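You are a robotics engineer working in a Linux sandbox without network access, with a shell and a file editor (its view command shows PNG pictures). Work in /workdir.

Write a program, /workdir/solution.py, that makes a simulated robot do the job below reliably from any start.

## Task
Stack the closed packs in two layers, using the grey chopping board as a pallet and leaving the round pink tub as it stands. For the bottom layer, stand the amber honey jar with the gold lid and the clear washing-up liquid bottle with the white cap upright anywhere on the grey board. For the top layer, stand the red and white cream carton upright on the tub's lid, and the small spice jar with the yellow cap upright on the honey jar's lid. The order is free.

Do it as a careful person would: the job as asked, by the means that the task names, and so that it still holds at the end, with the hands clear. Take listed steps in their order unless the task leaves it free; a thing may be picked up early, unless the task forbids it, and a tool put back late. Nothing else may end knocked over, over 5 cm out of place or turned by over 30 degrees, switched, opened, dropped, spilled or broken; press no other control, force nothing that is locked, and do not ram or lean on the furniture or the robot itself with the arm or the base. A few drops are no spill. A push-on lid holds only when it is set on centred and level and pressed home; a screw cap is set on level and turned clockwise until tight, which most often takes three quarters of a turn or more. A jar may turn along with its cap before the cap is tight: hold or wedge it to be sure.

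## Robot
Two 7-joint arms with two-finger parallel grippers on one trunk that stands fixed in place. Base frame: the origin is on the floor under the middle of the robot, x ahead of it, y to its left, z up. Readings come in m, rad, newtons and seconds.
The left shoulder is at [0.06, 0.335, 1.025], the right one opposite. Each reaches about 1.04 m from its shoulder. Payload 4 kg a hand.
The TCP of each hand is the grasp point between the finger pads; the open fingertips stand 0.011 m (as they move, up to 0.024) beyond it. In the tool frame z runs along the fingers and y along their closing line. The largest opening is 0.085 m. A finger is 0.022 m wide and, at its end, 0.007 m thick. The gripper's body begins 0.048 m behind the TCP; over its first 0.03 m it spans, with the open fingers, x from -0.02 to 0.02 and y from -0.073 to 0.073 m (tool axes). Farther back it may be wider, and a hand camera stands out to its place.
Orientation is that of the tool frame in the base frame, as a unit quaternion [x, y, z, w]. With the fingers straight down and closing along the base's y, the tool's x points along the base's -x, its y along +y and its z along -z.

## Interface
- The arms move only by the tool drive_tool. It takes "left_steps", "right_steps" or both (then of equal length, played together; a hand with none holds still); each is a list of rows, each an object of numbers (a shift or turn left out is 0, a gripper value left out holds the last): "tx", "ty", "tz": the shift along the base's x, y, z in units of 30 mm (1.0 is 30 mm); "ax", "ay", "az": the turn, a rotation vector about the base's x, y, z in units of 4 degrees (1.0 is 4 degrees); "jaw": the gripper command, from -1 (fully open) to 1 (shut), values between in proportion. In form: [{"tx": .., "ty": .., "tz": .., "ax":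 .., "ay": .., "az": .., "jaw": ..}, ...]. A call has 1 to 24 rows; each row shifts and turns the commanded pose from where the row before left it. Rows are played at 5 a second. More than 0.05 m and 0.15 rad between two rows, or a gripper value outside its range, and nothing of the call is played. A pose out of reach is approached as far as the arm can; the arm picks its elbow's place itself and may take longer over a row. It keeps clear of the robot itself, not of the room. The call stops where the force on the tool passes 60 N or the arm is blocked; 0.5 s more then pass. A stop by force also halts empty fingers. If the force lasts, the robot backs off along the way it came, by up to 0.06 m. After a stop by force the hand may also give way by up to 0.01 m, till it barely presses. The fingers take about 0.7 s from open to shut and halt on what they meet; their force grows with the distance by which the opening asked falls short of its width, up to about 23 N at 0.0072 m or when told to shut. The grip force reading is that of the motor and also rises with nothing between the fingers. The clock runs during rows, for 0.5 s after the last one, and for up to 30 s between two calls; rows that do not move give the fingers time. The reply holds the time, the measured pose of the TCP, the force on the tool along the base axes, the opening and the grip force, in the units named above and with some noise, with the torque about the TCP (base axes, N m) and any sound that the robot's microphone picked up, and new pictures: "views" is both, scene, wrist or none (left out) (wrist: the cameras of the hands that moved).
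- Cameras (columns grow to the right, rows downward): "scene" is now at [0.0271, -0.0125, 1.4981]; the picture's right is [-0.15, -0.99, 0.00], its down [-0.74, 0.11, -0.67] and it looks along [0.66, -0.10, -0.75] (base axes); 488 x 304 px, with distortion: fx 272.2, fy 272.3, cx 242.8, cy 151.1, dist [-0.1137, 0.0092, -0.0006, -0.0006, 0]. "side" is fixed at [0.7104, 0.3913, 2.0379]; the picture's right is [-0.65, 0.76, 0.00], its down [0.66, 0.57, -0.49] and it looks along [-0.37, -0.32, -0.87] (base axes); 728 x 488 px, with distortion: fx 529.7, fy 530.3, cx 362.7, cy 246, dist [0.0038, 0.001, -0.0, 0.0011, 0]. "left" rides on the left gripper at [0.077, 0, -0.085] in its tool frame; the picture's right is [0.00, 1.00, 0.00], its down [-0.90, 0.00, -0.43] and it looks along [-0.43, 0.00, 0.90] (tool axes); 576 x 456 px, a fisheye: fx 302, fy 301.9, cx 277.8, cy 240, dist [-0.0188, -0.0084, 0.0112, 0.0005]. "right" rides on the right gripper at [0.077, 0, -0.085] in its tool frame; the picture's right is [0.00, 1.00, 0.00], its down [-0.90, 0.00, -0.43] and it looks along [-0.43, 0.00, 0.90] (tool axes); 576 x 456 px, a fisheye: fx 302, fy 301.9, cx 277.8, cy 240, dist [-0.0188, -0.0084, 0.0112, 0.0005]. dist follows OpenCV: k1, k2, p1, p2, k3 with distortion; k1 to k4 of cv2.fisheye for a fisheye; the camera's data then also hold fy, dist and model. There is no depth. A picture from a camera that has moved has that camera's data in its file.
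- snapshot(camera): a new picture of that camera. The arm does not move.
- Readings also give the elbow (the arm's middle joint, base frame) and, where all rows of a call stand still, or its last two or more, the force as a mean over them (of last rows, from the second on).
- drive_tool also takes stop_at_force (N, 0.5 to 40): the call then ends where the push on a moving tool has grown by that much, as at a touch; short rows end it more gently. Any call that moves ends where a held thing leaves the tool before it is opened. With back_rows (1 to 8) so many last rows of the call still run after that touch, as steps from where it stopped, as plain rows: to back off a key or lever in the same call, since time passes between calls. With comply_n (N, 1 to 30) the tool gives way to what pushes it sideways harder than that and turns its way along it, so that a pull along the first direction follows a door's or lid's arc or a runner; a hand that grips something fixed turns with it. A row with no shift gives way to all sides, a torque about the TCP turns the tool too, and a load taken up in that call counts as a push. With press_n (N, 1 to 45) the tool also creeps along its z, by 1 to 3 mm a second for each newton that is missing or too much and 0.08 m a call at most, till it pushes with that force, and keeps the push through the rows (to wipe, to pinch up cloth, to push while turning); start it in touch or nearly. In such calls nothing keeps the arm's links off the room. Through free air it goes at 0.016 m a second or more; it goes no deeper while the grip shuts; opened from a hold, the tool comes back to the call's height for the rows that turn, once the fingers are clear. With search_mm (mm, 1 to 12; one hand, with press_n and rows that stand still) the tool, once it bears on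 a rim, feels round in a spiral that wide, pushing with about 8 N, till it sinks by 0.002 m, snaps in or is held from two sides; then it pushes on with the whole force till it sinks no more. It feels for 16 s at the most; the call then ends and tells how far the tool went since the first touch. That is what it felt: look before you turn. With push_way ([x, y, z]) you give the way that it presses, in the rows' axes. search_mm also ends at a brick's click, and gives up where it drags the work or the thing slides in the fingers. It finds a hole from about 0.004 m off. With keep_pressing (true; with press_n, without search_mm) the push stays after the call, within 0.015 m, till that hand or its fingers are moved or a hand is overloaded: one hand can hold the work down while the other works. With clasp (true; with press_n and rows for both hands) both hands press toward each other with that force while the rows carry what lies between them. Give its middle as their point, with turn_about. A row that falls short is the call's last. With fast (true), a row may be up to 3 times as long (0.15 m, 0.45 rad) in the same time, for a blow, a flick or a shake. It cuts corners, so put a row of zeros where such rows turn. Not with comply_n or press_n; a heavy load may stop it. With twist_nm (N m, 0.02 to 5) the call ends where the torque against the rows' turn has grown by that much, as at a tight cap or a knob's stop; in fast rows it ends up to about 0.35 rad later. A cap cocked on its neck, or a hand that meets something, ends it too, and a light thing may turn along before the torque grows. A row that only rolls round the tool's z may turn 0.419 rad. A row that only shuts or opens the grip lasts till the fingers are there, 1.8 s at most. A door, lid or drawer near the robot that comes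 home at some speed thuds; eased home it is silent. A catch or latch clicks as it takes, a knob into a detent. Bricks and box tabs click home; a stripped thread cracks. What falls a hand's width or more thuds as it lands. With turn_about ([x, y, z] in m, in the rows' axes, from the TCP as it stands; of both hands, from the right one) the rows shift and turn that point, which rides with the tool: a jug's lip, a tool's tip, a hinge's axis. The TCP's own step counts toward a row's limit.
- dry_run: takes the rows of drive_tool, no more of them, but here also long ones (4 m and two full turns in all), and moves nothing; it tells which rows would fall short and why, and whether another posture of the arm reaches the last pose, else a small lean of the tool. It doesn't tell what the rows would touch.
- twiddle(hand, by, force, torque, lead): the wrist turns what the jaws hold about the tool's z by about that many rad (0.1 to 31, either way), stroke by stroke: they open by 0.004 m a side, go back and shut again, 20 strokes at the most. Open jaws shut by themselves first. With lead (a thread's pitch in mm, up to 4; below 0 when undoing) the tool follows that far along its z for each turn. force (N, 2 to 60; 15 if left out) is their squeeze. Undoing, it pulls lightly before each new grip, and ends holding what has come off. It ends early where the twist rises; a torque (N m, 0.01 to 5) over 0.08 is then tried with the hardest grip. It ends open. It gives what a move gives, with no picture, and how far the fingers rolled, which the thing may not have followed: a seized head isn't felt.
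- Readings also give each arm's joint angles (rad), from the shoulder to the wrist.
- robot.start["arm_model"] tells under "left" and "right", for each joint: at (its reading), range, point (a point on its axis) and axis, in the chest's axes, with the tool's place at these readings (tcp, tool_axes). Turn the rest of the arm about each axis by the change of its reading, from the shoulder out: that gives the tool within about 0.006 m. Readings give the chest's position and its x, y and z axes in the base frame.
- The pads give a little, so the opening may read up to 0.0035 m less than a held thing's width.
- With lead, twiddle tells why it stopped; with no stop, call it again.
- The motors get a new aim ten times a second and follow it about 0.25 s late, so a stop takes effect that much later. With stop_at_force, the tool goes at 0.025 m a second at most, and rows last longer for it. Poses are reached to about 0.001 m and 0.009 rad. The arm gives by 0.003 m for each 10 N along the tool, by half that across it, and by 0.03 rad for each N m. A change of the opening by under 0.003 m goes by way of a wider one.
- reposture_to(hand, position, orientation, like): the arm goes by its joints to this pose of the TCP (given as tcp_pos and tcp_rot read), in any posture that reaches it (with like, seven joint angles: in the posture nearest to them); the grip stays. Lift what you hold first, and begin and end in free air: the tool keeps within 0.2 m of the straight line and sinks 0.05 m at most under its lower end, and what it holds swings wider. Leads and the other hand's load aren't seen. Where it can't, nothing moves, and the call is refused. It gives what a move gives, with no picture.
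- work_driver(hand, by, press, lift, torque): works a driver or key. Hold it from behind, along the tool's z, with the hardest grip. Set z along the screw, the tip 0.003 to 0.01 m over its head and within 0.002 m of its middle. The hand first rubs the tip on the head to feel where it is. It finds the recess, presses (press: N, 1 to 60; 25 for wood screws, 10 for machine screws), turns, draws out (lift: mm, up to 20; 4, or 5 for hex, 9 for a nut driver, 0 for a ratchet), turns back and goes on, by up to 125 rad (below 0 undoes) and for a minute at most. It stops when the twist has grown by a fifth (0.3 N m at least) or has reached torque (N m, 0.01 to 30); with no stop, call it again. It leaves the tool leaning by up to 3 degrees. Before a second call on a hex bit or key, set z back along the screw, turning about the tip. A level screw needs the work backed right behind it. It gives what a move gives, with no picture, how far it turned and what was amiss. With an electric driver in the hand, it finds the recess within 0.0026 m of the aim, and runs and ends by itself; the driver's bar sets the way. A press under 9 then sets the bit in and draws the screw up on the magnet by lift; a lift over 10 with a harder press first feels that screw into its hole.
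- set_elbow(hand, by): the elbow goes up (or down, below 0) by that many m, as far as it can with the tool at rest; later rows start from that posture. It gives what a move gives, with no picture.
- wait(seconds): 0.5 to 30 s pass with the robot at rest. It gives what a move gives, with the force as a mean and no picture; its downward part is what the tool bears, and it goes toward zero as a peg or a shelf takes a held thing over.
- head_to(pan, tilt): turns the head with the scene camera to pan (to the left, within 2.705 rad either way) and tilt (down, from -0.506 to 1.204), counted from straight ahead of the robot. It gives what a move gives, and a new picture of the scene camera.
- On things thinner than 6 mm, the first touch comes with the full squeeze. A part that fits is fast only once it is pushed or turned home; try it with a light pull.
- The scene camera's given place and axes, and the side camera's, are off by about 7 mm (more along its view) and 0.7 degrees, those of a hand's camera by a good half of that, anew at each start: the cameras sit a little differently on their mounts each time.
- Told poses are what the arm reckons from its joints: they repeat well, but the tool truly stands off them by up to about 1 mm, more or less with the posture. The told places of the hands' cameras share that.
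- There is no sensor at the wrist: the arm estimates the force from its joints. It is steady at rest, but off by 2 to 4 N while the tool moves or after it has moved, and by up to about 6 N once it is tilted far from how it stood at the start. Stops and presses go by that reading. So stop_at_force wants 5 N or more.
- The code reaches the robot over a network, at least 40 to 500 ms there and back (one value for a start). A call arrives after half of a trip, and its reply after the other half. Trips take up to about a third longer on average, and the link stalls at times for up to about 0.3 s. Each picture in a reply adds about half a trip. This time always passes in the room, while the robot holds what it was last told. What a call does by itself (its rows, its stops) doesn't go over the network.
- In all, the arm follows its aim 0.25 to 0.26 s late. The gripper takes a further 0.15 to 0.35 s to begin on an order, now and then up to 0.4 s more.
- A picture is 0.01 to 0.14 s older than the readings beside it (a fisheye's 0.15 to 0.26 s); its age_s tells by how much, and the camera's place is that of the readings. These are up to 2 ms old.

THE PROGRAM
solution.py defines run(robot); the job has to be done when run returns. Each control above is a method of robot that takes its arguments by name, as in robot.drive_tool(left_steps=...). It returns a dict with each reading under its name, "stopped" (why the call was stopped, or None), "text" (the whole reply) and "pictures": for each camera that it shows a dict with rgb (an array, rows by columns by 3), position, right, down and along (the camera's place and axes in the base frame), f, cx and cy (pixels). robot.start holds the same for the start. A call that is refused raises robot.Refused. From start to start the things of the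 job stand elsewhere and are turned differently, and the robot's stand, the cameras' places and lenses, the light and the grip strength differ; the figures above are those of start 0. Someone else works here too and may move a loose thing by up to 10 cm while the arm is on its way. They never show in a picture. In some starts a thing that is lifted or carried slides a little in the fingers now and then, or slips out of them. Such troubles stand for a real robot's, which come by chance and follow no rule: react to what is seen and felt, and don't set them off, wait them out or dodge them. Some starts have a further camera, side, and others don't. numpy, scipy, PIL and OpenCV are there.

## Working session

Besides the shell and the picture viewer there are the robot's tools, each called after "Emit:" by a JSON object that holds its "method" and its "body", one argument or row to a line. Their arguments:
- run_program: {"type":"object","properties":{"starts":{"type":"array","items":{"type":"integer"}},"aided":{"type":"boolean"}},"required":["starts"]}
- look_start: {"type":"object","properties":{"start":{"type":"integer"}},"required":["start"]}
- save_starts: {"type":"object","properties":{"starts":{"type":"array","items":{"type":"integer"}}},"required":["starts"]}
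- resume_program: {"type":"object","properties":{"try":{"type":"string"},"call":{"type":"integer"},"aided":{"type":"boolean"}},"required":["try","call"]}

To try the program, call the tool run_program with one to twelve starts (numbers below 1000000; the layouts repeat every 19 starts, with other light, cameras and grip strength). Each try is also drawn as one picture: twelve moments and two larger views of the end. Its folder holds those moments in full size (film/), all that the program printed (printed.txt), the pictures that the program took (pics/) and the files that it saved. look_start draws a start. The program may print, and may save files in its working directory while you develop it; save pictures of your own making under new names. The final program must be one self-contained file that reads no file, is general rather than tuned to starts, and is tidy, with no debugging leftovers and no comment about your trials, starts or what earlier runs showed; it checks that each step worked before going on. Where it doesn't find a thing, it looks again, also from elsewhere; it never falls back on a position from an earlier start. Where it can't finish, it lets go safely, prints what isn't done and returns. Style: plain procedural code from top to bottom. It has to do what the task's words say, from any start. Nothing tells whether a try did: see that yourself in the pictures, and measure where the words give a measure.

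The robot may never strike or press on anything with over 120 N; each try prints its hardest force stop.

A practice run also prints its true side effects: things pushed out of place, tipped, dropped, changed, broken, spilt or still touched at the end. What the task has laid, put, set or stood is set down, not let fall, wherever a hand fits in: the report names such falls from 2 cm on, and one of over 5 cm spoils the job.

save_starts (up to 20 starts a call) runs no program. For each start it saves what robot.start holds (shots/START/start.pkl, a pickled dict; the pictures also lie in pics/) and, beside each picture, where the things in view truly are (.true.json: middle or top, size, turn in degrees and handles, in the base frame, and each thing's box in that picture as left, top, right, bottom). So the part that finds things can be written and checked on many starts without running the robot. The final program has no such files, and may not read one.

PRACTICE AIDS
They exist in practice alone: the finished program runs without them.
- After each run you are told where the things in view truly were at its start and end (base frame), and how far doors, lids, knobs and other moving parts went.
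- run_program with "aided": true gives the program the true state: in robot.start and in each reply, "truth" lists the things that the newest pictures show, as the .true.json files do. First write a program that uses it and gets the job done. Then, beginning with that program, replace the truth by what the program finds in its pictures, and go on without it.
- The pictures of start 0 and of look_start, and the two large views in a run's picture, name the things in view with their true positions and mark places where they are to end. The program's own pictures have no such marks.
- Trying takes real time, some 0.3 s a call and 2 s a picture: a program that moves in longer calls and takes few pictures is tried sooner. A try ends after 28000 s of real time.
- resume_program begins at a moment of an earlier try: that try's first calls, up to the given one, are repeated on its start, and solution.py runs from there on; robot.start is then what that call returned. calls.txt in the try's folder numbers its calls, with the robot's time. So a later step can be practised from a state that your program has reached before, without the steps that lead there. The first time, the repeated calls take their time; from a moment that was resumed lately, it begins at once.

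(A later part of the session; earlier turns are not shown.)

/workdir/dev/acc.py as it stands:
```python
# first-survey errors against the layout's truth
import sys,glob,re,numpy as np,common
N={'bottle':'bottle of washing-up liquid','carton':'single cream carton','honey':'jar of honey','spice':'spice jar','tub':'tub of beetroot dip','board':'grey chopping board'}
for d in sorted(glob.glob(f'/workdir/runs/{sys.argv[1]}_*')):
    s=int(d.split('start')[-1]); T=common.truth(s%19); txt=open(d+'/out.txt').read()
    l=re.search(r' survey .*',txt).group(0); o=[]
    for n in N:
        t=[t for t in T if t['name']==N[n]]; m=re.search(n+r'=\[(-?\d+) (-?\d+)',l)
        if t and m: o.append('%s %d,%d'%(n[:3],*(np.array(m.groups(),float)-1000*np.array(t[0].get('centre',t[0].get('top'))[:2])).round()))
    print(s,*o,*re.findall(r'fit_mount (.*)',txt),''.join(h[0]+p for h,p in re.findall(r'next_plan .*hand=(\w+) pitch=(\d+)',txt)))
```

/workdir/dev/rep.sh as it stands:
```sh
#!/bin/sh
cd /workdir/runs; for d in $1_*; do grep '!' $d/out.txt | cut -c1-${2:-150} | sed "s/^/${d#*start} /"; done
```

Emit:
{"method": "run_program", "body": {
  "starts": [27,29,30,32,33,34]
}}

```text
start 27: the program ran to its end; ended at 297 s after 181 calls; force stops 0; side effects: none; picture: runs/008_start27/film.png
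truly, at the start (base frame, m): bottle of washing-up liquid middle [0.773, 0.075, 1.006], turned -120.0 degrees; grey chopping board top [0.62, 0.065, 0.908], turned -90.0 degrees; jar of honey middle [0.522, -0.359, 0.964], turned -151.0 degrees; single cream carton middle [0.561, -0.191, 0.974], turned -7.0 degrees; lid middle [0.62, 0.12, 1.009], turned -90.0 degrees; spice jar middle [0.554, 0.317, 0.95], turned 142.0 degrees; lid middle [0.561, -0.191, 1.039], turned -7.0 degrees; lid middle [0.522, -0.359, 1.017], turned -151.0 degrees; second board on the long bench middle [0.587, -0.25, 0.904], turned -90.0 degrees; lid middle [0.554, 0.317, 0.994], turned 142.0 degrees; far board on the long bench middle [0.6, 0.53, 0.904], turned -90.0 degrees
truly, at the end (base frame, m): bottle of washing-up liquid middle [0.667, -0.004, 1.014], turned -134.0 degrees; grey chopping board top [0.62, 0.065, 0.908], turned -90.0 degrees; jar of honey middle [0.564, -0.024, 0.964], turned -116.0 degrees; single cream carton middle [0.622, 0.12, 1.08], turned 39.0 degrees; lid middle [0.62, 0.12, 1.009], turned -90.0 degrees; spice jar middle [0.564, -0.023, 1.074], turned 100.0 degrees; lid middle [0.622, 0.12, 1.145], turned 39.0 degrees; lid middle [0.564, -0.023, 1.119], turned 100.0 degrees
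All four packs stand in place.

start 29: the program ran to its end; ended at 304 s after 184 calls; force stops 0; side effects: none; picture: runs/008_start29/film.png
truly, at the start (base frame, m): bottle of washing-up liquid middle [0.782, 0.002, 1.006], turned 90.0 degrees; jar of honey middle [0.527, -0.364, 0.964], turned -76.0 degrees; single cream carton middle [0.554, -0.276, 0.974], turned 169.0 degrees; lid middle [0.62, 0.07, 1.009], turned -90.0 degrees; spice jar middle [0.53, 0.247, 0.95], turned -57.0 degrees; lid middle [0.554, -0.276, 1.039], turned 169.0 degrees; lid middle [0.53, 0.247, 0.994], turned -57.0 degrees; lid middle [0.527, -0.364, 1.017], turned -76.0 degrees; tub of beetroot dip middle [0.62, 0.07, 0.959], turned -90.0 degrees; grey chopping board middle [0.62, 0.015, 0.904], turned -90.0 degrees; second board on the long bench middle [0.587, -0.3, 0.904], turned -90.0 degrees; lid middle [0.782, 0.002, 1.107], turned 90.0 degrees; far kitchen roll middle [0.749, 0.226, 1.035], turned 60.0 degrees
truly, at the end (base frame, m): bottle of washing-up liquid middle [0.67, -0.052, 1.014], turned 83.0 degrees; jar of honey middle [0.564, -0.074, 0.964], turned -87.0 degrees; single cream carton middle [0.622, 0.072, 1.08], turned -144.0 degrees; lid middle [0.62, 0.07, 1.009], turned -90.0 degrees; spice jar middle [0.563, -0.075, 1.074], turned -84.0 degrees; lid middle [0.563, -0.075, 1.119], turned -84.0 degrees; lid middle [0.622, 0.072, 1.145], turned -144.0 degrees; lid middle [0.564, -0.074, 1.017], turned -87.0 degrees; lid middle [0.67, -0.052, 1.115], turned 83.0 degrees
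All four packs stand in place.

start 30: the program ran to its end; ended at 310 s after 166 calls; force stops 0; side effects: none; picture: runs/008_start30/film.png
truly, at the start (base frame, m): bottle of washing-up liquid middle [0.726, 0.117, 1.006], turned 139.0 degrees; grey chopping board top [0.57, 0.065, 0.908], turned -90.0 degrees; jar of honey middle [0.485, -0.286, 0.964], turned -54.0 degrees; single cream carton middle [0.478, -0.145, 0.974], turned -160.0 degrees; lid middle [0.57, 0.12, 1.009], turned -90.0 degrees; spice jar middle [0.49, 0.326, 0.95], turned -113.0 degrees; lid middle [0.478, -0.145, 1.039], turned -160.0 degrees; lid middle [0.485, -0.286, 1.017], turned -54.0 degrees; lid middle [0.49, 0.326, 0.994], turned -113.0 degrees; tub of beetroot dip middle [0.57, 0.12, 0.959], turned -90.0 degrees; second board on the long bench middle [0.537, -0.25, 0.904], turned -90.0 degrees; grey chopping board middle [0.57, 0.065, 0.904], turned -90.0 degrees; lid middle [0.726, 0.117, 1.107], turned 139.0 degrees; far kitchen roll middle [0.699, 0.276, 1.035], turned 60.0 degrees
truly, at the end (base frame, m): bottle of washing-up liquid middle [0.619, -0.002, 1.014], turned 116.0 degrees; jar of honey middle [0.515, -0.023, 0.964], turned -39.0 degrees; single cream carton middle [0.572, 0.12, 1.08], turned -138.0 degrees; lid middle [0.57, 0.12, 1.009], turned -90.0 degrees; spice jar middle [0.516, -0.025, 1.074], turned -134.0 degrees; lid middle [0.572, 0.12, 1.145], turned -138.0 degrees; lid middle [0.516, -0.025, 1.119], turned -134.0 degrees; far kitchen roll middle [0.699, 0.276, 1.035], turned 60.0 degrees; lid middle [0.515, -0.023, 1.017], turned -39.0 degrees; lid middle [0.619, -0.002, 1.115], turned 116.0 degrees
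All four packs stand in place.

start 32: the program ran to its end; ended at 325 s after 189 calls; force stops 0; side effects: none; picture: runs/008_start32/film.png
truly, at the start (base frame, m): bottle of washing-up liquid middle [0.891, 0.018, 1.006], turned 99.0 degrees; grey chopping board top [0.62, 0.065, 0.908], turned -90.0 degrees; jar of honey middle [0.533, -0.283, 0.964], turned -155.0 degrees; single cream carton middle [0.516, -0.162, 0.974], turned 73.0 degrees; lid middle [0.62, 0.12, 1.009], turned -90.0 degrees; spice jar middle [0.581, 0.326, 0.95], turned 1.0 degrees; lid middle [0.516, -0.162, 1.039], turned 73.0 degrees; lid middle [0.533, -0.283, 1.017], turned -155.0 degrees; tub of beetroot dip middle [0.62, 0.12, 0.959], turned -90.0 degrees; lid middle [0.581, 0.326, 0.994], turned 1.0 degrees; second board on the long bench middle [0.587, -0.25, 0.904], turned -90.0 degrees; grey chopping board middle [0.62, 0.065, 0.904], turned -90.0 degrees
truly, at the end (base frame, m): bottle of washing-up liquid middle [0.666, -0.001, 1.014], turned 92.0 degrees; jar of honey middle [0.563, -0.025, 0.964], turned -133.0 degrees; single cream carton middle [0.62, 0.12, 1.08], turned 69.0 degrees; lid middle [0.62, 0.12, 1.009], turned -90.0 degrees; spice jar middle [0.563, -0.026, 1.074], turned -33.0 degrees; lid middle [0.62, 0.12, 1.145], turned 69.0 degrees; lid middle [0.563, -0.026, 1.119], turned -33.0 degrees
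All four packs stand in place.

start 33: the program ran to its end; ended at 306 s after 175 calls; force stops 0; side effects: none; picture: runs/008_start33/film.png
truly, at the start (base frame, m): bottle of washing-up liquid middle [0.822, 0.126, 1.006], turned -95.0 degrees; grey chopping board top [0.67, 0.065, 0.908], turned -90.0 degrees; jar of honey middle [0.611, -0.229, 0.964], turned 4.0 degrees; single cream carton middle [0.6, -0.12, 0.974], turned 7.0 degrees; lid middle [0.67, 0.12, 1.009], turned -90.0 degrees; spice jar middle [0.556, 0.319, 0.95], turned -113.0 degrees; lid middle [0.6, -0.12, 1.039], turned 7.0 degrees; lid middle [0.611, -0.229, 1.017], turned 4.0 degrees; lid middle [0.556, 0.319, 0.994], turned -113.0 degrees; tub of beetroot dip middle [0.67, 0.12, 0.959], turned -90.0 degrees; second board on the long bench middle [0.637, -0.25, 0.904], turned -90.0 degrees
truly, at the end (base frame, m): bottle of washing-up liquid middle [0.718, -0.002, 1.014], turned -114.0 degrees; grey chopping board top [0.67, 0.065, 0.908], turned -90.0 degrees; jar of honey middle [0.616, -0.024, 0.964], turned 22.0 degrees; single cream carton middle [0.671, 0.12, 1.08], turned 36.0 degrees; lid middle [0.67, 0.12, 1.009], turned -90.0 degrees; spice jar middle [0.616, -0.024, 1.074], turned -144.0 degrees; lid middle [0.671, 0.12, 1.145], turned 36.0 degrees; lid middle [0.616, -0.024, 1.119], turned -144.0 degrees
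All four packs stand in place.

start 34: the program ran to its end; ended at 281 s after 174 calls; force stops 0; side effects: none; picture: runs/008_start34/film.png
truly, at the start (base frame, m): bottle of washing-up liquid middle [0.758, 0.056, 1.006], turned -78.0 degrees; jar of honey middle [0.528, -0.364, 0.964], turned -144.0 degrees; single cream carton middle [0.512, -0.169, 0.974], turned 86.0 degrees; lid middle [0.62, 0.12, 1.009], turned -90.0 degrees; spice jar middle [0.556, 0.326, 0.95], turned 6.0 degrees; lid middle [0.512, -0.169, 1.039], turned 86.0 degrees; lid middle [0.528, -0.364, 1.017], turned -144.0 degrees; lid middle [0.556, 0.326, 0.994], turned 6.0 degrees; tub of beetroot dip middle [0.62, 0.12, 0.959], turned -90.0 degrees; second board on the long bench middle [0.587, -0.25, 0.904], turned -90.0 degrees; grey chopping board middle [0.62, 0.065, 0.904], turned -90.0 degrees; lid middle [0.758, 0.056, 1.107], turned -78.0 degrees
truly, at the end (base frame, m): bottle of washing-up liquid middle [0.668, -0.002, 1.014], turned -85.0 degrees; jar of honey middle [0.563, -0.023, 0.964], turned -109.0 degrees; single cream carton middle [0.621, 0.121, 1.08], turned 130.0 degrees; lid middle [0.62, 0.12, 1.009], turned -90.0 degrees; spice jar middle [0.563, -0.023, 1.074], turned -27.0 degrees; lid middle [0.621, 0.121, 1.145], turned 130.0 degrees; lid middle [0.563, -0.023, 1.119], turned -27.0 degrees
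All four packs stand in place.
```

```bash
cd /workdir/dev; ./rep.sh 008 125 | head -70; python acc.py 008 | sed 's/\[[^]]*\]//g'
```

```text
27   7   19.5 !REFUSED reposture_to it found no way there; nothing moved
27  40   96.6 !STOP set_down stopped in row 11 (left hand): the force on the tool changed by as much as was asked; the commanded
27  80  156.4 !STOP set_down stopped in row 13 (right hand): the force on the tool changed by as much as was asked; the commande
27 120  211.9 !STOP set_down stopped in row 14 (right hand): the force on the tool changed by as much as was asked; the commande
27 144  246.5 check_hold spice [545 271 899 -124] rel [0 0 -89] pitch 51.3 !LOOSE w 0.0417 F [-2.0, 2.4, 4.8]
27 145  248.8 !STOP regrip stopped in row 3 (left hand): the force on the tool changed by as much as was asked; the commanded p
27 150  254.9 regrip !REGRIP spice [543 269 900 -124] True
27 172  285.6 !STOP set_down stopped in row 13 (left hand): the force on the tool changed by as much as was asked; the commanded
29  40   82.8 !STOP set_down stopped in row 14 (left hand): the force on the tool changed by as much as was asked; the commanded
29  88  160.7 !STOP set_down stopped in row 13 (right hand): the force on the tool changed by as much as was asked; the commande
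29 132  230.8 !STOP set_down stopped in row 12 (right hand): the force on the tool changed by as much as was asked; the commande
29 176  292.8 !STOP set_down stopped in row 12 (left hand): the force on the tool changed by as much as was asked; the commanded
30  42   93.4 !STOP set_down stopped in row 14 (left hand): the force on the tool changed by as much as was asked; the commanded
30  80  162.9 !STOP set_down stopped in row 15 (right hand): the force on the tool changed by as much as was asked; the commande
30 116  224.5 !STOP set_down stopped in row 13 (right hand): the force on the tool changed by as much as was asked; the commande
30 158  296.3 !STOP set_down stopped in row 14 (left hand): the force on the tool changed by as much as was asked; the commanded
32   7   14.5 !REFUSED reposture_to it found no way there; nothing moved
32  44   98.4 !STOP set_down stopped in row 12 (left hand): the force on the tool changed by as much as was asked; the commanded
32  88  178.8 !STOP set_down stopped in row 13 (left hand): the force on the tool changed by as much as was asked; the commanded
32 124  233.6 !STOP set_down stopped in row 13 (right hand): the force on the tool changed by as much as was asked; the commande
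32 146  267.7 check_hold spice [582 326 900 -21] rel [1 0 -88] pitch 50.1 !LOOSE w 0.0429 F [-0.8, -1.5, 2.9]
32 147  269.9 !STOP regrip stopped in row 4 (left hand): the force on the tool changed by as much as was asked; the commanded p
32 152  275.8 regrip !REGRIP spice [581 327 900 -21] True
32 180  313.2 !STOP set_down stopped in row 12 (left hand): the force on the tool changed by as much as was asked; the commanded
33   7   14.7 !REFUSED reposture_to it found no way there; nothing moved
33  42   98.8 !STOP set_down stopped in row 13 (left hand): the force on the tool changed by as much as was asked; the commanded
33  66  137.7 check_hold carton [595 -76 910 207] rel [4 -0 -116] pitch 29.0 !LOOSE w 0.0563 F [2.1, -1.4, 1.9]
33  67  140.1 !STOP regrip stopped in row 4 (right hand): the force on the tool changed by as much as was asked; the commanded 
33  72  146.4 regrip !REGRIP carton [606 -76 908 210] True
33  88  173.5 !STOP set_down stopped in row 14 (right hand): the force on the tool changed by as much as was asked; the commande
33 122  228.4 !STOP set_down stopped in row 14 (right hand): the force on the tool changed by as much as was asked; the commande
33 166  293.8 !STOP set_down stopped in row 13 (left hand): the force on the tool changed by as much as was asked; the commanded
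34  40   83.7 !STOP set_down stopped in row 12 (left hand): the force on the tool changed by as much as was asked; the commanded
34  82  148.2 !STOP set_down stopped in row 14 (right hand): the force on the tool changed by as much as was asked; the commande
34 122  205.4 !STOP set_down stopped in row 13 (right hand): the force on the tool changed by as much as was asked; the commande
34 166  269.5 !STOP set_down stopped in row 12 (left hand): the force on the tool changed by as much as was asked; the commanded
27 bot -3,-1 car 1,0 hon 1,0 spi -1,-1 tub -1,-1 boa -3,0 0.61 0.63 l28r42r50l50
29 bot 0,-1 car 5,2 hon 5,0 spi 0,-1 tub 0,-1 boa 0,-1 0.61 0.66 l28r50r42l50
30 bot 0,0 car 0,0 hon 1,0 spi 0,0 tub 0,-1 boa -2,1 0.60 0.56 l28r50r50l50
32 bot 1,0 car 2,2 hon 2,1 spi 2,1 tub 1,0 boa -1,1 0.59 0.64 l22l42r50l50
33 bot 1,-2 car 1,-1 hon 2,-1 spi 1,-2 tub 2,-2 boa -1,0 0.69 0.65 l28r35r50l50
34 bot -2,-1 car 0,1 hon 1,-1 spi 1,0 tub 0,-1 boa -2,0 0.58 0.59 l28r42r50l50
```

```bash
cd /workdir && wc dev/main.py dev/wrap.py solution.py && cat dev/rep.sh dev/build.sh
```

```text
  833  5370 41849 dev/main.py
   63   465  3532 dev/wrap.py
  896  5835 45381 solution.py
 1792 11670 90762 total
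#!/bin/sh
cd /workdir/runs; for d in $1_*; do grep '!' $d/out.txt | cut -c1-${2:-150} | sed "s/^/${d#*start} /"; done
#!/bin/sh
cd /workdir/dev && cat main.py wrap.py "$@" > ../solution.py && python -m py_compile ../solution.py
```

```bash
cd /workdir && sed -n 1,520p dev/main.py
```

```text
"""Stack four packs in two layers on the grey chopping board.

Things are found by matching their outlines and colours to the pictures. Each pack is
gripped with the hand's camera on top, carried low in short legs with a look at the hold
after each, and set down by touch. Lengths are in metres; a place is [x, y, z of the
foot, turn about the upright in rad]; a hand's heading and pitch are in degrees.
"""
import cv2
import numpy as np
from scipy.optimize import least_squares
from scipy.spatial.transform import Rotation

UP = np.array([0.0, 0.0, 1.0])
SIDE = {'left': 1, 'right': -1}
SHOULDER = {hand: np.array([0.06, 0.335 * side, 1.025]) for hand, side in SIDE.items()}
WRIST_TO_TCP = 0.31
OPENING = 0.085
BENCH = 0.9
BOARD_TOP = BENCH + 0.008
BOARD_HALF = np.array([0.1, 0.135])
TRAVEL_HEIGHT = 1.26
STAND_OFF = 0.1
LOW = BOARD_TOP + 0.04
LEG = 0.05
CLEARANCE = 0.016

# Poses of the left hand for looking over the bench (x, y, z, heading, pitch); the right mirrors them.
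LOOKOUTS = [(0.38, 0.31, 1.33, -15, 45), (0.54, 0.24, 1.31, -15, 40), (0.44, 0.48, 1.29, -20, 52)]
# At this pitch the camera is right above the TCP, so it sees the bench twice from the same point.
CALIBRATION_POSES = [(0.54, 0.34, 1.31, -50, 48), (0.54, 0.34, 1.31, 25, 48)]

# drums:  round parts whose whole outline shows (radius, lower end, upper end, weight)
# body:   a round part that shows only from the side (the same)
# square: a square rim (half width, height)
# tops:   rings of colour facing up (colour, radius, height)
# walls:  bands of colour facing sideways (colour, radius, lower end, upper end)
# held:   what differs in the close view of a pack between the pads
# width, grip, pitches: the opening on a pack, the height to grip it at, and the hand's pitches by preference
THINGS = {
    'bowl': dict(radius=0.148, height=0.095, drums=[(0.147, 0.091, 0.094, 1)],
                 tops=[('plain', 0.135, 0.094)], walls=[]),
    'roll': dict(radius=0.052, height=0.249, drums=[(0.052, 0.021, 0.249, 1), (0.021, 0.248, 0.249, 2)],
                 tops=[('pale', 0.04, 0.249), ('dark', 0.016, 0.249)], walls=[('pale', 0.052, 0.08, 0.23)]),
    'tub': dict(radius=0.078, height=0.106, drums=[(0.078, 0.097, 0.105, 1)],
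                tops=[('pale', 0.06, 0.106)], walls=[('pink', 0.062, 0.015, 0.045)]),
    'carton': dict(radius=0.04, height=0.136, drums=[(0.0131, 0.124, 0.135, 1), (0.0161, 0.122, 0.123, 0.7)],
                   square=(0.0272, 0.122), tops=[('yellow', 0.008, 0.1355), ('red', 0.022, 0.122)], walls=[],
                   held=dict(square=None, tops=[('yellow', 0.012, 0.135), ('red', 0.018, 0.122)]),
                   width=0.055, grip=0.1, pitches=(50, 42, 35, 58)),
    'bottle': dict(radius=0.031, height=0.216, drums=[(0.0155, 0.1935, 0.2155, 1)], body=(0.03, 0.0045, 0.124, 0.3),
                   tops=[('white', 0.011, 0.2155)],
                   walls=[('pale', 0.0155, 0.2, 0.213), ('grey', 0.029, 0.113, 0.124), ('plain', 0.03, 0.04, 0.11)],
                   width=0.061, grip=0.135, pitches=(22, 28, 16)),
    'honey': dict(radius=0.028, height=0.116, drums=[(0.0234, 0.101, 0.116, 1)], body=(0.026, 0.003, 0.085, 0.4),
                  tops=[('yellow', 0.018, 0.116)], walls=[('amber', 0.026, 0.082, 0.094)],
                  width=0.055, grip=0.075, pitches=(50, 42, 35, 58)),
    'spice': dict(radius=0.0215, height=0.103, drums=[(0.0188, 0.085, 0.1025, 1)], body=(0.0215, 0.002, 0.075, 0.4),
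                  tops=[('yellow', 0.014, 0.1025)],
                  walls=[('yellow', 0.019, 0.089, 0.099), ('dark', 0.021, 0.062, 0.076)],
                  width=0.042, grip=0.062, pitches=(50, 42, 35, 58)),
}
GOALS = {'bottle': 'board', 'carton': 'tub', 'honey': 'board', 'spice': 'honey'}
SEEN = 0.3
SEEN_CLEARLY = 0.45

# Edges of an open finger pad that its hand's camera sees (from, to, weight), in tool axes.
PAD_EDGES = [((0.011, 0.0435, 0.011), (0.011, 0.049, 0.011), 3),
             ((0.009, 0.0427, 0.011), (-0.009, 0.0427, 0.011), 1),
             ((-0.011, 0.0427, 0.009), (-0.011, 0.0427, -0.025), 1),
             ((0.011, 0.0439, 0.009), (0.011, 0.0439, -0.025), 1),
             ((0.011, 0.0493, 0.009), (0.011, 0.0493, -0.025), 1),
             ((0.011, 0.044, -0.0265), (0.011, 0.049, -0.0265), 1)]


# ---------------------------------------------------------------- pictures

def ramp(value, zero, one):
    return np.clip((value - zero) / (one - zero), 0, 1)


def colour_maps(rgb):
    """How well each pixel fits each colour, judged against the wood that fills the picture."""
    image = cv2.GaussianBlur(rgb.astype(np.float32), (0, 0), 0.8)
    high, low = image.max(2), image.min(2)
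    neutral = image[(high > 70) & (high < 245) & (low > 0.75 * high)]
    if len(neutral):
        image /= np.median(neutral / neutral.mean(1, keepdims=True), 0)
    hsv = cv2.cvtColor(image / 255, cv2.COLOR_RGB2HSV)
    hue, sat, val = cv2.split(hsv)
    wood = hsv[(hue > 15) & (hue < 37) & (sat > 0.3) & (val > 0.45)]
    wood_hue, _, wood_val = np.median(wood, 0) if len(wood) > 2000 else (28.0, 0.5, 0.85)
    hue, val = (hue - wood_hue + 180) % 360 - 180, val / wood_val
    plain = ramp(sat, 0.32, 0.2) * ramp(val, 0.2, 0.3)
    return {'yellow': ramp(hue, 4, 9) * ramp(hue, 60, 45) * ramp(sat, 0.12, 0.22) * ramp(val, 0.15, 0.25),
            'red': ramp(hue, -8, -13) * ramp(hue, -48, -38) * ramp(sat, 0.22, 0.35),
            'pink': ramp(hue, -3, -8) * ramp(hue, -60, -45) * ramp(sat, 0.06, 0.14),
            'amber': ramp(abs(hue - 3), 15, 10) * ramp(sat, 0.35, 0.5) * ramp(val, 1.05, 0.92),
            'white': plain * ramp(val, 0.8, 0.95),
            'pale': plain * ramp(val, 0.6, 0.8),
            'grey': plain * ramp(val, 0.98, 0.85),
            'dark': ramp(val, 0.8, 0.62) * ramp(val, 0.02, 0.06),
            'plain': plain}


def edge_field(rgb, blur):
    """The direction of the edge at each pixel, as a doubled angle, of length 1 on a clear edge."""
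    down, right = np.gradient(cv2.GaussianBlur(rgb.astype(np.float32), (0, 0), blur), axis=(0, 1))
    xx, yy, xy = (right * right).sum(2), (down * down).sum(2), (right * down).sum(2)
    size = 2 * int(2 * blur) + 1
    strongest = cv2.dilate(xx + yy, np.ones((size, size))) + (5 / blur) ** 2
    return np.dstack([xx - yy, 2 * xy]) / strongest[..., None]


def camera_axes(picture):
    return np.column_stack([picture['right'], picture['down'], picture['along']])


def make_view(rig, camera, picture):
    view = dict(picture, camera=camera, axes=camera_axes(picture), colours=colour_maps(picture['rgb']),
                edges=[edge_field(picture['rgb'], blur) for blur in (1, 2.2, 5)])
    if camera in SIDE:
        tcp, tool = pose_of(rig, camera)
        offset, axes = rig['mounts'][camera]
        view.update(position=tcp + tool @ offset, axes=tool @ axes)
    return view


def look(rig, camera):
    return make_view(rig, camera, rig['robot'].snapshot(camera=camera)['pictures'][camera])


def project(view, points):
    x, y, z = np.moveaxis((points - view['position']) @ view['axes'], -1, 0)
    k = view['dist']
    if view['model'] == 'fisheye':
        r = np.hypot(x, y) + 1e-9
        angle = np.arctan2(r, z)
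        scale = angle * np.polyval([*k[::-1], 1], angle ** 2) / r
        a, b = x * scale, y * scale
    else:
        x, y = x / np.maximum(z, 1e-3), y / np.maximum(z, 1e-3)
        r2 = np.minimum(x * x + y * y, 2.5)
        scale = 1 + r2 * (k[0] + r2 * (k[1] + r2 * k[4]))
        a = x * scale + 2 * k[2] * x * y + k[3] * (r2 + 2 * x * x)
        b = y * scale + 2 * k[3] * x * y + k[2] * (r2 + 2 * y * y)
    return np.stack([view['cx'] + view['f'] * a, view['cy'] + view['fy'] * b], -1)


def sample(image, pixels):
    rows = pixels.reshape(len(pixels), -1, 2).astype(np.float32)
    parts = [cv2.remap(image, rows[i:i + 30000], None, cv2.INTER_LINEAR) for i in range(0, len(rows), 30000)]
    return np.concatenate(parts).reshape(pixels.shape[:-1] + image.shape[2:])


def edge_match(view, outline, level):
    """The share of an outline, a list of (lines, weight) with one line for each guess, that lies on edges."""
    votes, total = 0, 1e-9
    for lines, weight in outline:
        pixels = project(view, lines)
        step = np.diff(pixels, axis=1)
        du, dv = step[..., 0], step[..., 1]
        length = np.hypot(du, dv) + 1e-6
        edge = sample(view['edges'][level], pixels[:, 1:] - step / 2)
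        votes = votes + weight * ((edge[..., 0] * (dv * dv - du * du) - 2 * edge[..., 1] * du * dv) / length).sum(1)
        total = total + weight * length.sum(1)
    return votes / total


def colour_match(view, colour, points):
    return sample(view['colours'][colour], project(view, points)).mean(1)


def climb(score, start, spread, rounds, count):
    """Maximise score, which rates many guesses at once, by drawing ever closer round the best ones."""
    random = np.random.default_rng(0)
    best, scatter = np.array([start], float), np.diag(np.square(spread))
    for _ in range(rounds):
        guesses = np.vstack([best, random.multivariate_normal(best[0], scatter, count)])
        values = score(guesses)
        best = guesses[np.argsort(-values)[:15]]
        scatter = 0.2 * scatter + np.cov(best.T)
    return best[0], values.max()


# ---------------------------------------------------------------- finding things

def turns(angles, axis=UP):
    return Rotation.from_rotvec(np.multiply.outer(angles, axis)).as_matrix()


def apart(a, b):
    """The distance between places as seen from above."""
    return np.linalg.norm(a[..., :2] - b[..., :2], axis=-1)


def top_of(name, world):
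    return world[name][:3] + THINGS[name]['height'] * UP


def thing_match(thing, view, feet, frames, rough):
    """Rate guesses of a thing's foot and axes against one view, from 0 to about 1."""
    eye = np.einsum('nij,ni->nj', frames, view['position'] - feet)
    toward, away = np.arctan2(eye[:, 1:2], eye[:, :1]), np.hypot(eye[:, :1], eye[:, 1:2]) + 1e-9

    def surface(radius, angle, height):
        local = np.stack(np.broadcast_arrays(radius * np.cos(angle), radius * np.sin(angle), height), -1)
        return feet[:, None] + local @ frames.transpose(0, 2, 1)

    def half_seen(radius):
        return np.arccos(np.minimum(radius / away, 1))

    def side_on(radius, height):
        return ramp((away[:, 0] - radius) / (abs(eye[:, 2] - height) + 1e-9), 0.1, 0.4)

    def sides_and_foot(radius, low, high):
        half = half_seen(radius)
        return [surface(radius, toward + side * half, np.linspace(low, high, 7)) for side in (-1, 1)] + [
            surface(radius, toward + half * np.linspace(-1, 1, 13), low)]

    outline = []
    for radius, low, high, weight in thing['drums']:
        far_rim = surface(radius, toward + np.pi + (np.pi - half_seen(radius)) * np.linspace(-1, 1, 37), high)
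        outline += [(line, weight) for line in sides_and_foot(radius, low, high) + [far_rim]]
    if 'body' in thing:
        radius, low, high, weight = thing['body']
        outline += [(line, weight * side_on(radius, high)) for line in sides_and_foot(radius, low, high)]
    if thing.get('square'):
        half, height = thing['square']
        angle = np.linspace(0, 2 * np.pi, 41)
        outline.append((surface(half / np.maximum(abs(np.cos(angle)), abs(np.sin(angle))), angle, height), 1))
    close = np.linalg.norm(eye[0] - thing['height'] * UP) < 0.2
    score = (0.1 + np.maximum(edge_match(view, outline, rough * (1 + close)), -0.09))
    for colour, radius, height in thing['tops']:
        score *= 0.02 + colour_match(view, colour, surface(radius, np.arange(12) * np.pi / 6, height))
    for colour, radius, low, high in thing['walls']:
        points = surface(radius, toward + half_seen(radius) * np.tile([-0.5, 0, 0.5], 3),
                         np.repeat(np.linspace(low, high, 3), 3))
        score *= 1 - 0.7 * side_on(radius, high) * (1 - colour_match(view, colour, points))
    return score


def refine(name, views, place, leeway=0.03):
    """Fit an upright thing near a place, with some leeway in height. Gives the place and how well it fits."""
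    def score(guesses, rough):
        frames = turns(guesses[:, 3])
        matches = np.array([thing_match(THINGS[name], view, guesses[:, :3], frames, rough) for view in views])
        return np.sqrt((matches ** 2).mean(0)) * np.exp(-((guesses[:, 2] - place[2]) / leeway) ** 2)

    square = 'square' in THINGS[name]
    spread = [0.005, 0.005, min(0.003, leeway / 3), 0.4 * square]
    best, _ = climb(lambda g: score(g, True), place, spread, 4, 500)
    return climb(lambda g: score(g, False), best, np.multiply(spread, [0.3, 0.3, 0.6, 0.15]), 12, 200)


def others(name, world):
    """The name and place of every other thing that stands on the bench."""
    return world['clutter'] + [(other, world[other]) for other in THINGS if other in world and other != name]


def has_room(name, feet, world):
    room = np.ones(feet.shape[:-1], bool)
    for other, place in others(name, world):
        beside = apart(feet, place) > 0.75 * (THINGS[name]['radius'] + THINGS[other]['radius'])
        room &= beside | (abs(feet[..., 2] - place[2]) > 0.08)
    return room


def search(name, views, world, near=None):
    """Look for an upright thing all over the bench, or only near a place, but not where others stand."""
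    low, high = ((0.36, -0.65), (1.1, 0.7)) if near is None else (near[:2] - 0.12, near[:2] + 0.12)
    x, y = np.meshgrid(np.arange(low[0], high[0], 0.005), np.arange(low[1], high[1], 0.005))
    feet = np.column_stack([x.ravel(), y.ravel(), np.full(x.size, (BENCH + BOARD_TOP) / 2)])
    if name in GOALS and 'tub' in world:
        feet[apart(feet, world['tub']) < THINGS['tub']['radius'], 2] = top_of('tub', world)[2]
    free = has_room(name, feet, world)
    colour, radius, height = THINGS[name]['tops'][0]
    probes = np.array([[radius, 0, height], [-radius, 0, height], [0, radius, height], [0, -radius, height]])
    total = np.zeros(x.shape)
    for view in views:
        likely = free & (colour_match(view, colour, feet[:, None] + probes) > 0.4)
        scores = np.zeros(len(feet))
        if likely.any():
            scores[likely] = thing_match(THINGS[name], view, feet[likely], turns(np.zeros(likely.sum())), True)
        scores = scores.reshape(x.shape)
        slack = 3 if view['camera'] in SIDE else 11
        total += 0.1 * scores + 0.9 * cv2.dilate(scores, np.ones((slack, slack)))
    best = np.append(feet[np.argmax(total.ravel() * free)], 0)
    place, fit = refine(name, [view for view in views if view['camera'] in SIDE], best)
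    return place, fit * has_room(name, place, world)


def find_board(views, tub):
    """Fit the grey rectangle that the tub stands on."""
    corners = np.array([[1, 1, 0], [1, -1, 0], [-1, -1, 0], [-1, 1, 0], [1, 1, 0]])
    border = np.array([np.linspace(a, b, 14)[1:-1] for a, b in zip(corners, corners[1:])])

    def score(guesses, level):
        frames = turns(guesses[:, 2]).transpose(0, 2, 1)
        middles = np.column_stack([guesses[:, :2], np.full(len(guesses), BOARD_TOP)])[:, None]
        rim, inside, outside = [middles + (border.reshape(-1, 3) * np.append(BOARD_HALF + grow, 0)) @ frames
                                for grow in (0, -0.012, 0.012)]
        outline = [(line, 1) for line in np.split(rim, 4, axis=1)]
        return sum(edge_match(view, outline, level) + colour_match(view, 'grey', inside)
                   - colour_match(view, 'grey', outside) for view in views) / (2 * len(views))

    shifts = np.arange(-0.08, 0.081, 0.01)
    grid = np.stack(np.meshgrid(tub[0] + shifts, tub[1] + shifts, np.radians(np.arange(-90, 90, 7.5))), -1)
    grid = grid.reshape(-1, 3)
    best, fit = climb(lambda g: score(g, 0), grid[np.argmax(score(grid, 1))], [0.005, 0.005, 0.05], 8, 200)
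    return np.array([best[0], best[1], BOARD_TOP, best[2]]), fit


def find_all(views, world, earlier):
    """Add to the world what the views show. Each thing is sought first where it was earlier."""
    hand_views = [view for view in views if view['camera'] in SIDE]
    for name in ('bowl', 'bowl', 'roll', 'roll'):
        place, fit = search(name, views, world)
        if fit > 0.7 * SEEN:
            world['clutter'].append((name, place))
    names = ('tub', 'carton', 'bottle', 'honey', 'spice')
    for name in names:
        if name in earlier and name not in world:
            place, fit = refine(name, hand_views, earlier[name], leeway=0.001)
            if fit > SEEN:
                world[name] = place
    if 'honey' in earlier and 'honey' not in world and in_place('spice', dict(world, honey=earlier['honey'])):
        world['honey'] = earlier['honey']
    for name in names:
        if name not in world:
            place, fit = search(name, views, world)
            if fit > SEEN:
                world[name] = place
    if 'tub' in world and 'board' not in world:
        place, fit = find_board(hand_views, world['tub'])
        if fit > 0.7 * SEEN:
            world['board'] = place
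            world['tub'][2] = BOARD_TOP


def find_again(name, view, world, leeway):
    """Fit a thing in one view where it last stood, or else near there at the same height."""
    place, fit = refine(name, [view], world[name], leeway)
    if fit < SEEN:
        place, _ = search(name, [view], world, near=world[name])
        place[2] = world[name][2]
        place, fit = refine(name, [view], place, leeway)
    return place, fit * has_room(name, place, world)


def keep_track(name, view, world):
    """Update the things round a pack where a view shows them clearly. True if any has been moved."""
    moved = False
    for other, known in others(name, dict(world, clutter=[])):
        if apart(known, world[name]) < 0.3:
            place, fit = find_again(other, view, world, leeway=0.001)
            if fit > SEEN_CLEARLY:
                moved |= apart(place, known) > 0.012
                world[other] = place
    return moved


def find_held(name, view, turn, first_top, last_top):
    """Fit the top of a pack that may have slid down, or to and fro, between the pads; its last place is favoured."""
    pack, frame = dict(THINGS[name], **THINGS[name].get('held', {})), turns(turn)

    def score(shifts):
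        feet = first_top - pack['height'] * UP + shifts @ frame.T
        return thing_match(pack, view, feet, np.tile(frame, (len(feet), 1, 1)), False)

    ahead, up = np.arange(-0.015, 0.015, 0.0004), np.arange(pack['grip'] - pack['height'] - 0.01, 0.01, 0.001)
    shifts = np.stack(np.meshgrid(ahead, 0, up), -1).reshape(-1, 3)
    scores, spread, fits = score(shifts), np.array([0.0005, 0.0006, 0.0015]), []
    for _ in range(6):
        peak = shifts[np.argmax(scores)]
        scores[(abs(shifts - peak) < 3 * spread).all(1)] = 0
        fits.append(climb(score, peak, spread, 7, 120))
    shift, fit = climb(score, (last_top - first_top) @ frame, spread / 3, 5, 120)
    shift, fit = max(fits + [(shift, 1.08 * fit)], key=lambda found: found[1])
    return first_top + frame @ shift, fit


def fit_mount(mount, views, poses):
    """Where a hand's camera truly sits: its own open pads must fit, and its two views of the bench must agree."""
    offset, axes = mount
    views = [dict(view, position=offset, axes=axes) for view in views]
    edges = [(np.linspace(a, b, 9) * [1, side, 1], weight) for a, b, weight in PAD_EDGES for side in (-1, 1)]
    greys = [np.log(view['rgb'].mean(2, dtype=np.float32) + 10) for view in views]
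    grains = [[np.tanh(30 * (cv2.GaussianBlur(grey, (0, 0), blur) - cv2.GaussianBlur(grey, (0, 0), 3 * blur)))
               for blur in (1.2, 3)] for grey in greys]
    x, y, _ = poses[0][0]
    bench = np.stack(np.meshgrid(x + np.arange(-0.05, 0.25, 0.009), y + np.arange(-0.25, 0.25, 0.009), BENCH), -1)
    spots = [(bench.reshape(-1, 3) - tcp) @ tool for tcp, tool in poses]

    def score(guesses, level, with_bench=True):
        frames, shifts = Rotation.from_rotvec(guesses[:, 3:]).as_matrix(), guesses[:, None, :3]
        outline = [((line - shifts) @ frames, weight) for line, weight in edges]
        value = np.mean([edge_match(view, outline, level) for view in views], 0)
        if with_bench:
            one, two = [sample(grain[level], project(view, (points - shifts) @ frames))
                        for view, grain, points in zip(views, grains, spots)]
            value += (one * two).sum(1) / np.sqrt((one ** 2).sum(1) * (two ** 2).sum(1) + 1e-9)
        return value

    best, _ = climb(lambda g: score(g, 1, False), np.zeros(6), [0.005, 0.004, 0.007, 0, 0, 0], 4, 4000)
    best, _ = climb(lambda g: score(g, 1), best, [0.0001] * 3 + [0.01] * 3, 3, 200)
    best, fit = climb(lambda g: score(g, 0), best, [0.0005] * 3 + [0.002] * 3, 14, 200)
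    turn = Rotation.from_rotvec(best[3:]).as_matrix()
    return (best[:3] + turn @ offset, turn @ axes), fit / 2


# ---------------------------------------------------------------- planning

def aim(heading, pitch):
    """Tool axes with the fingers along a heading, dipped by a pitch, and the camera on top."""
    return Rotation.from_euler('ZYZ', [heading, 90 + pitch, 180], degrees=True).as_matrix()


def hand_balls(opening):
    """The hand, its camera and its wrist as balls (x, y, z, radius) in tool axes."""
    balls = [(0, 0, -0.085, 0.04), (0, 0, -0.13, 0.045), (0, 0, -0.18, 0.048), (0, 0, -0.23, 0.05),
             (0, 0, -0.3, 0.06), (0.077, 0, -0.1, 0.028)]
    half = np.array([(0, opening / 2 + 0.004, 0.006, 0.012), (0, opening / 2 + 0.008, -0.014, 0.014),
                     (0, opening / 2 + 0.012, -0.035, 0.018), (0, 0.052, -0.064, 0.026), (0.06, 0.028, -0.165, 0.028)])
    return np.vstack([balls, half, half * [1, -1, 1, 1]])


def obstacles(name, world):
    """Upright cylinders (x, y, radius, top) for the bench and all that stands on it besides a pack."""
    cylinders = [(0.7, 0, 2, BOARD_TOP)]
    for other, (x, y, z, _) in others(name, world):
        cylinders.append((x, y, THINGS[other]['radius'], z + THINGS[other]['height']))
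        if other == 'roll':
            cylinders.append((x, y, 0.068, z + 0.022))
    return np.array(cylinders)


def board_margin(name, feet, world):
    """How far a pack on these spots stands inside the edge of the board."""
    local = (feet[..., :3] - world['board'][:3]) @ turns(world['board'][3])
    return (BOARD_HALF - abs(local[..., :2])).min(-1) - THINGS[name]['radius']


def in_place(name, world):
    support = GOALS[name]
    if name not in world or support not in world:
        return False
    if support == 'board':
        return abs(world[name][2] - BOARD_TOP) < 0.02 and board_margin(name, world[name], world) > 0.003
    near_middle = apart(world[name], world[support]) < 0.4 * THINGS[support]['radius']
    return near_middle and abs(world[name][2] - top_of(support, world)[2]) < 0.02


def goal_of(name, world):
    """Where a pack's foot is to go. On the board that is a roomy spot: the tall bottle behind, the jar in front."""
    if GOALS[name] != 'board':
        return top_of(GOALS[name], world)
    shifts = np.arange(-0.13, 0.13, 0.002)
    spots = world['board'][:3] + np.stack(np.meshgrid(shifts, shifts, 0), -1).reshape(-1, 3)
    spots = spots[board_margin(name, spots, world) > 0.018]
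    cylinders = obstacles(name, world)[1:]
    room = (apart(spots[:, None], cylinders) - cylinders[:, 2]).min(1) - THINGS[name]['radius']
    behind = 1 if name == 'bottle' else -1
    return spots[np.argmax(10 * np.minimum(room, 0.018) + room + 0.5 * behind * spots[:, 0])]


def way_to(tcp, tool):
    """The TCP's places on its way to a grip: at travel height, stood off along the fingers, and there."""
    before = tcp - STAND_OFF * tool[:, 2]
    return np.array([np.append(before[:2], TRAVEL_HEIGHT), before, tcp])


def best_heading(hand, tcp, pitch, cylinders, face=None):
    """The cost and heading of the best way to a grip: clear of other things and within easy reach."""
    natural = np.degrees(np.arctan2(*(tcp - SHOULDER[hand])[1::-1]))
    swerves = np.arange(-70, 71, 5) if face is None else (face - natural + 45) % 90 + np.array([-135, -45, 45])
    balls = hand_balls(OPENING)
    way_in = balls[:, :3] - np.linspace(0, STAND_OFF, 6)[:, None, None] * UP
    options = []
    for swerve in swerves:
        tool = aim(natural + swerve, pitch)
        centres = (tcp + way_in @ tool.T)[..., None, :]
        beside, above = apart(centres, cylinders) - cylinders[:, 2], centres[..., 2] - cylinders[:, 3]
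        gap = (np.hypot(np.maximum(beside, 0), np.maximum(above, 0)) - balls[:, 3:]).min()
        reach = np.linalg.norm(way_to(tcp, tool) - WRIST_TO_TCP * tool[:, 2] - SHOULDER[hand], axis=1)
        strains = [abs(swerve) / 40, (0.025 - gap) / 0.008, (reach.max() - 0.55) / 0.1, (0.31 - reach.min()) / 0.025]
        possible = gap > 0.002 and reach.max() < 0.73
        options.append(((np.maximum(strains, 0) ** 2).sum() if possible else np.inf, natural + swerve))
    return min(options)


def plans_for(name, world):
    """Ways to move a pack to its goal: the hand, its pitch and its heading at either end, each with a cost."""
    pack, cylinders = THINGS[name], obstacles(name, world)
    start, end = world[name][:3] + pack['grip'] * UP, goal_of(name, world) + pack['grip'] * UP
    face = np.degrees(world[name][3]) if 'square' in pack else None
    plans = []
    for hand in SIDE:
        for rank, pitch in enumerate(pack['pitches']):
            start_cost, first = best_heading(hand, start, pitch, cylinders, face)
            end_cost, last = best_heading(hand, end, pitch, cylinders)
            plans.append(dict(name=name, hand=hand, pitch=pitch, first=first, last=last,
                              cost=start_cost + end_cost + 0.4 * rank))
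    return plans


def next_plan(world, tries):
    """The best plan for a pack that is not in place yet, by and large in the order of GOALS."""
    best, lowest = None, np.inf
    for rank, (name, support) in enumerate(GOALS.items()):
        ready = name in world and support in world and (support not in GOALS or in_place(support, world))
        if ready and not in_place(name, world) and sum(tried[0] == name for tried in tries) < 8:
            for plan in plans_for(name, world):
                cost = plan['cost'] + 8 * rank + 0.3 * tries.count((name, plan['hand'], plan['pitch'])) ** 2
                if cost < lowest:
                    best, lowest = plan, cost
    return best


def route(hold, world, goal, heading):
    """A low way for a held pack to just above a goal, round or over what stands between: (foot, heading) pairs."""
```

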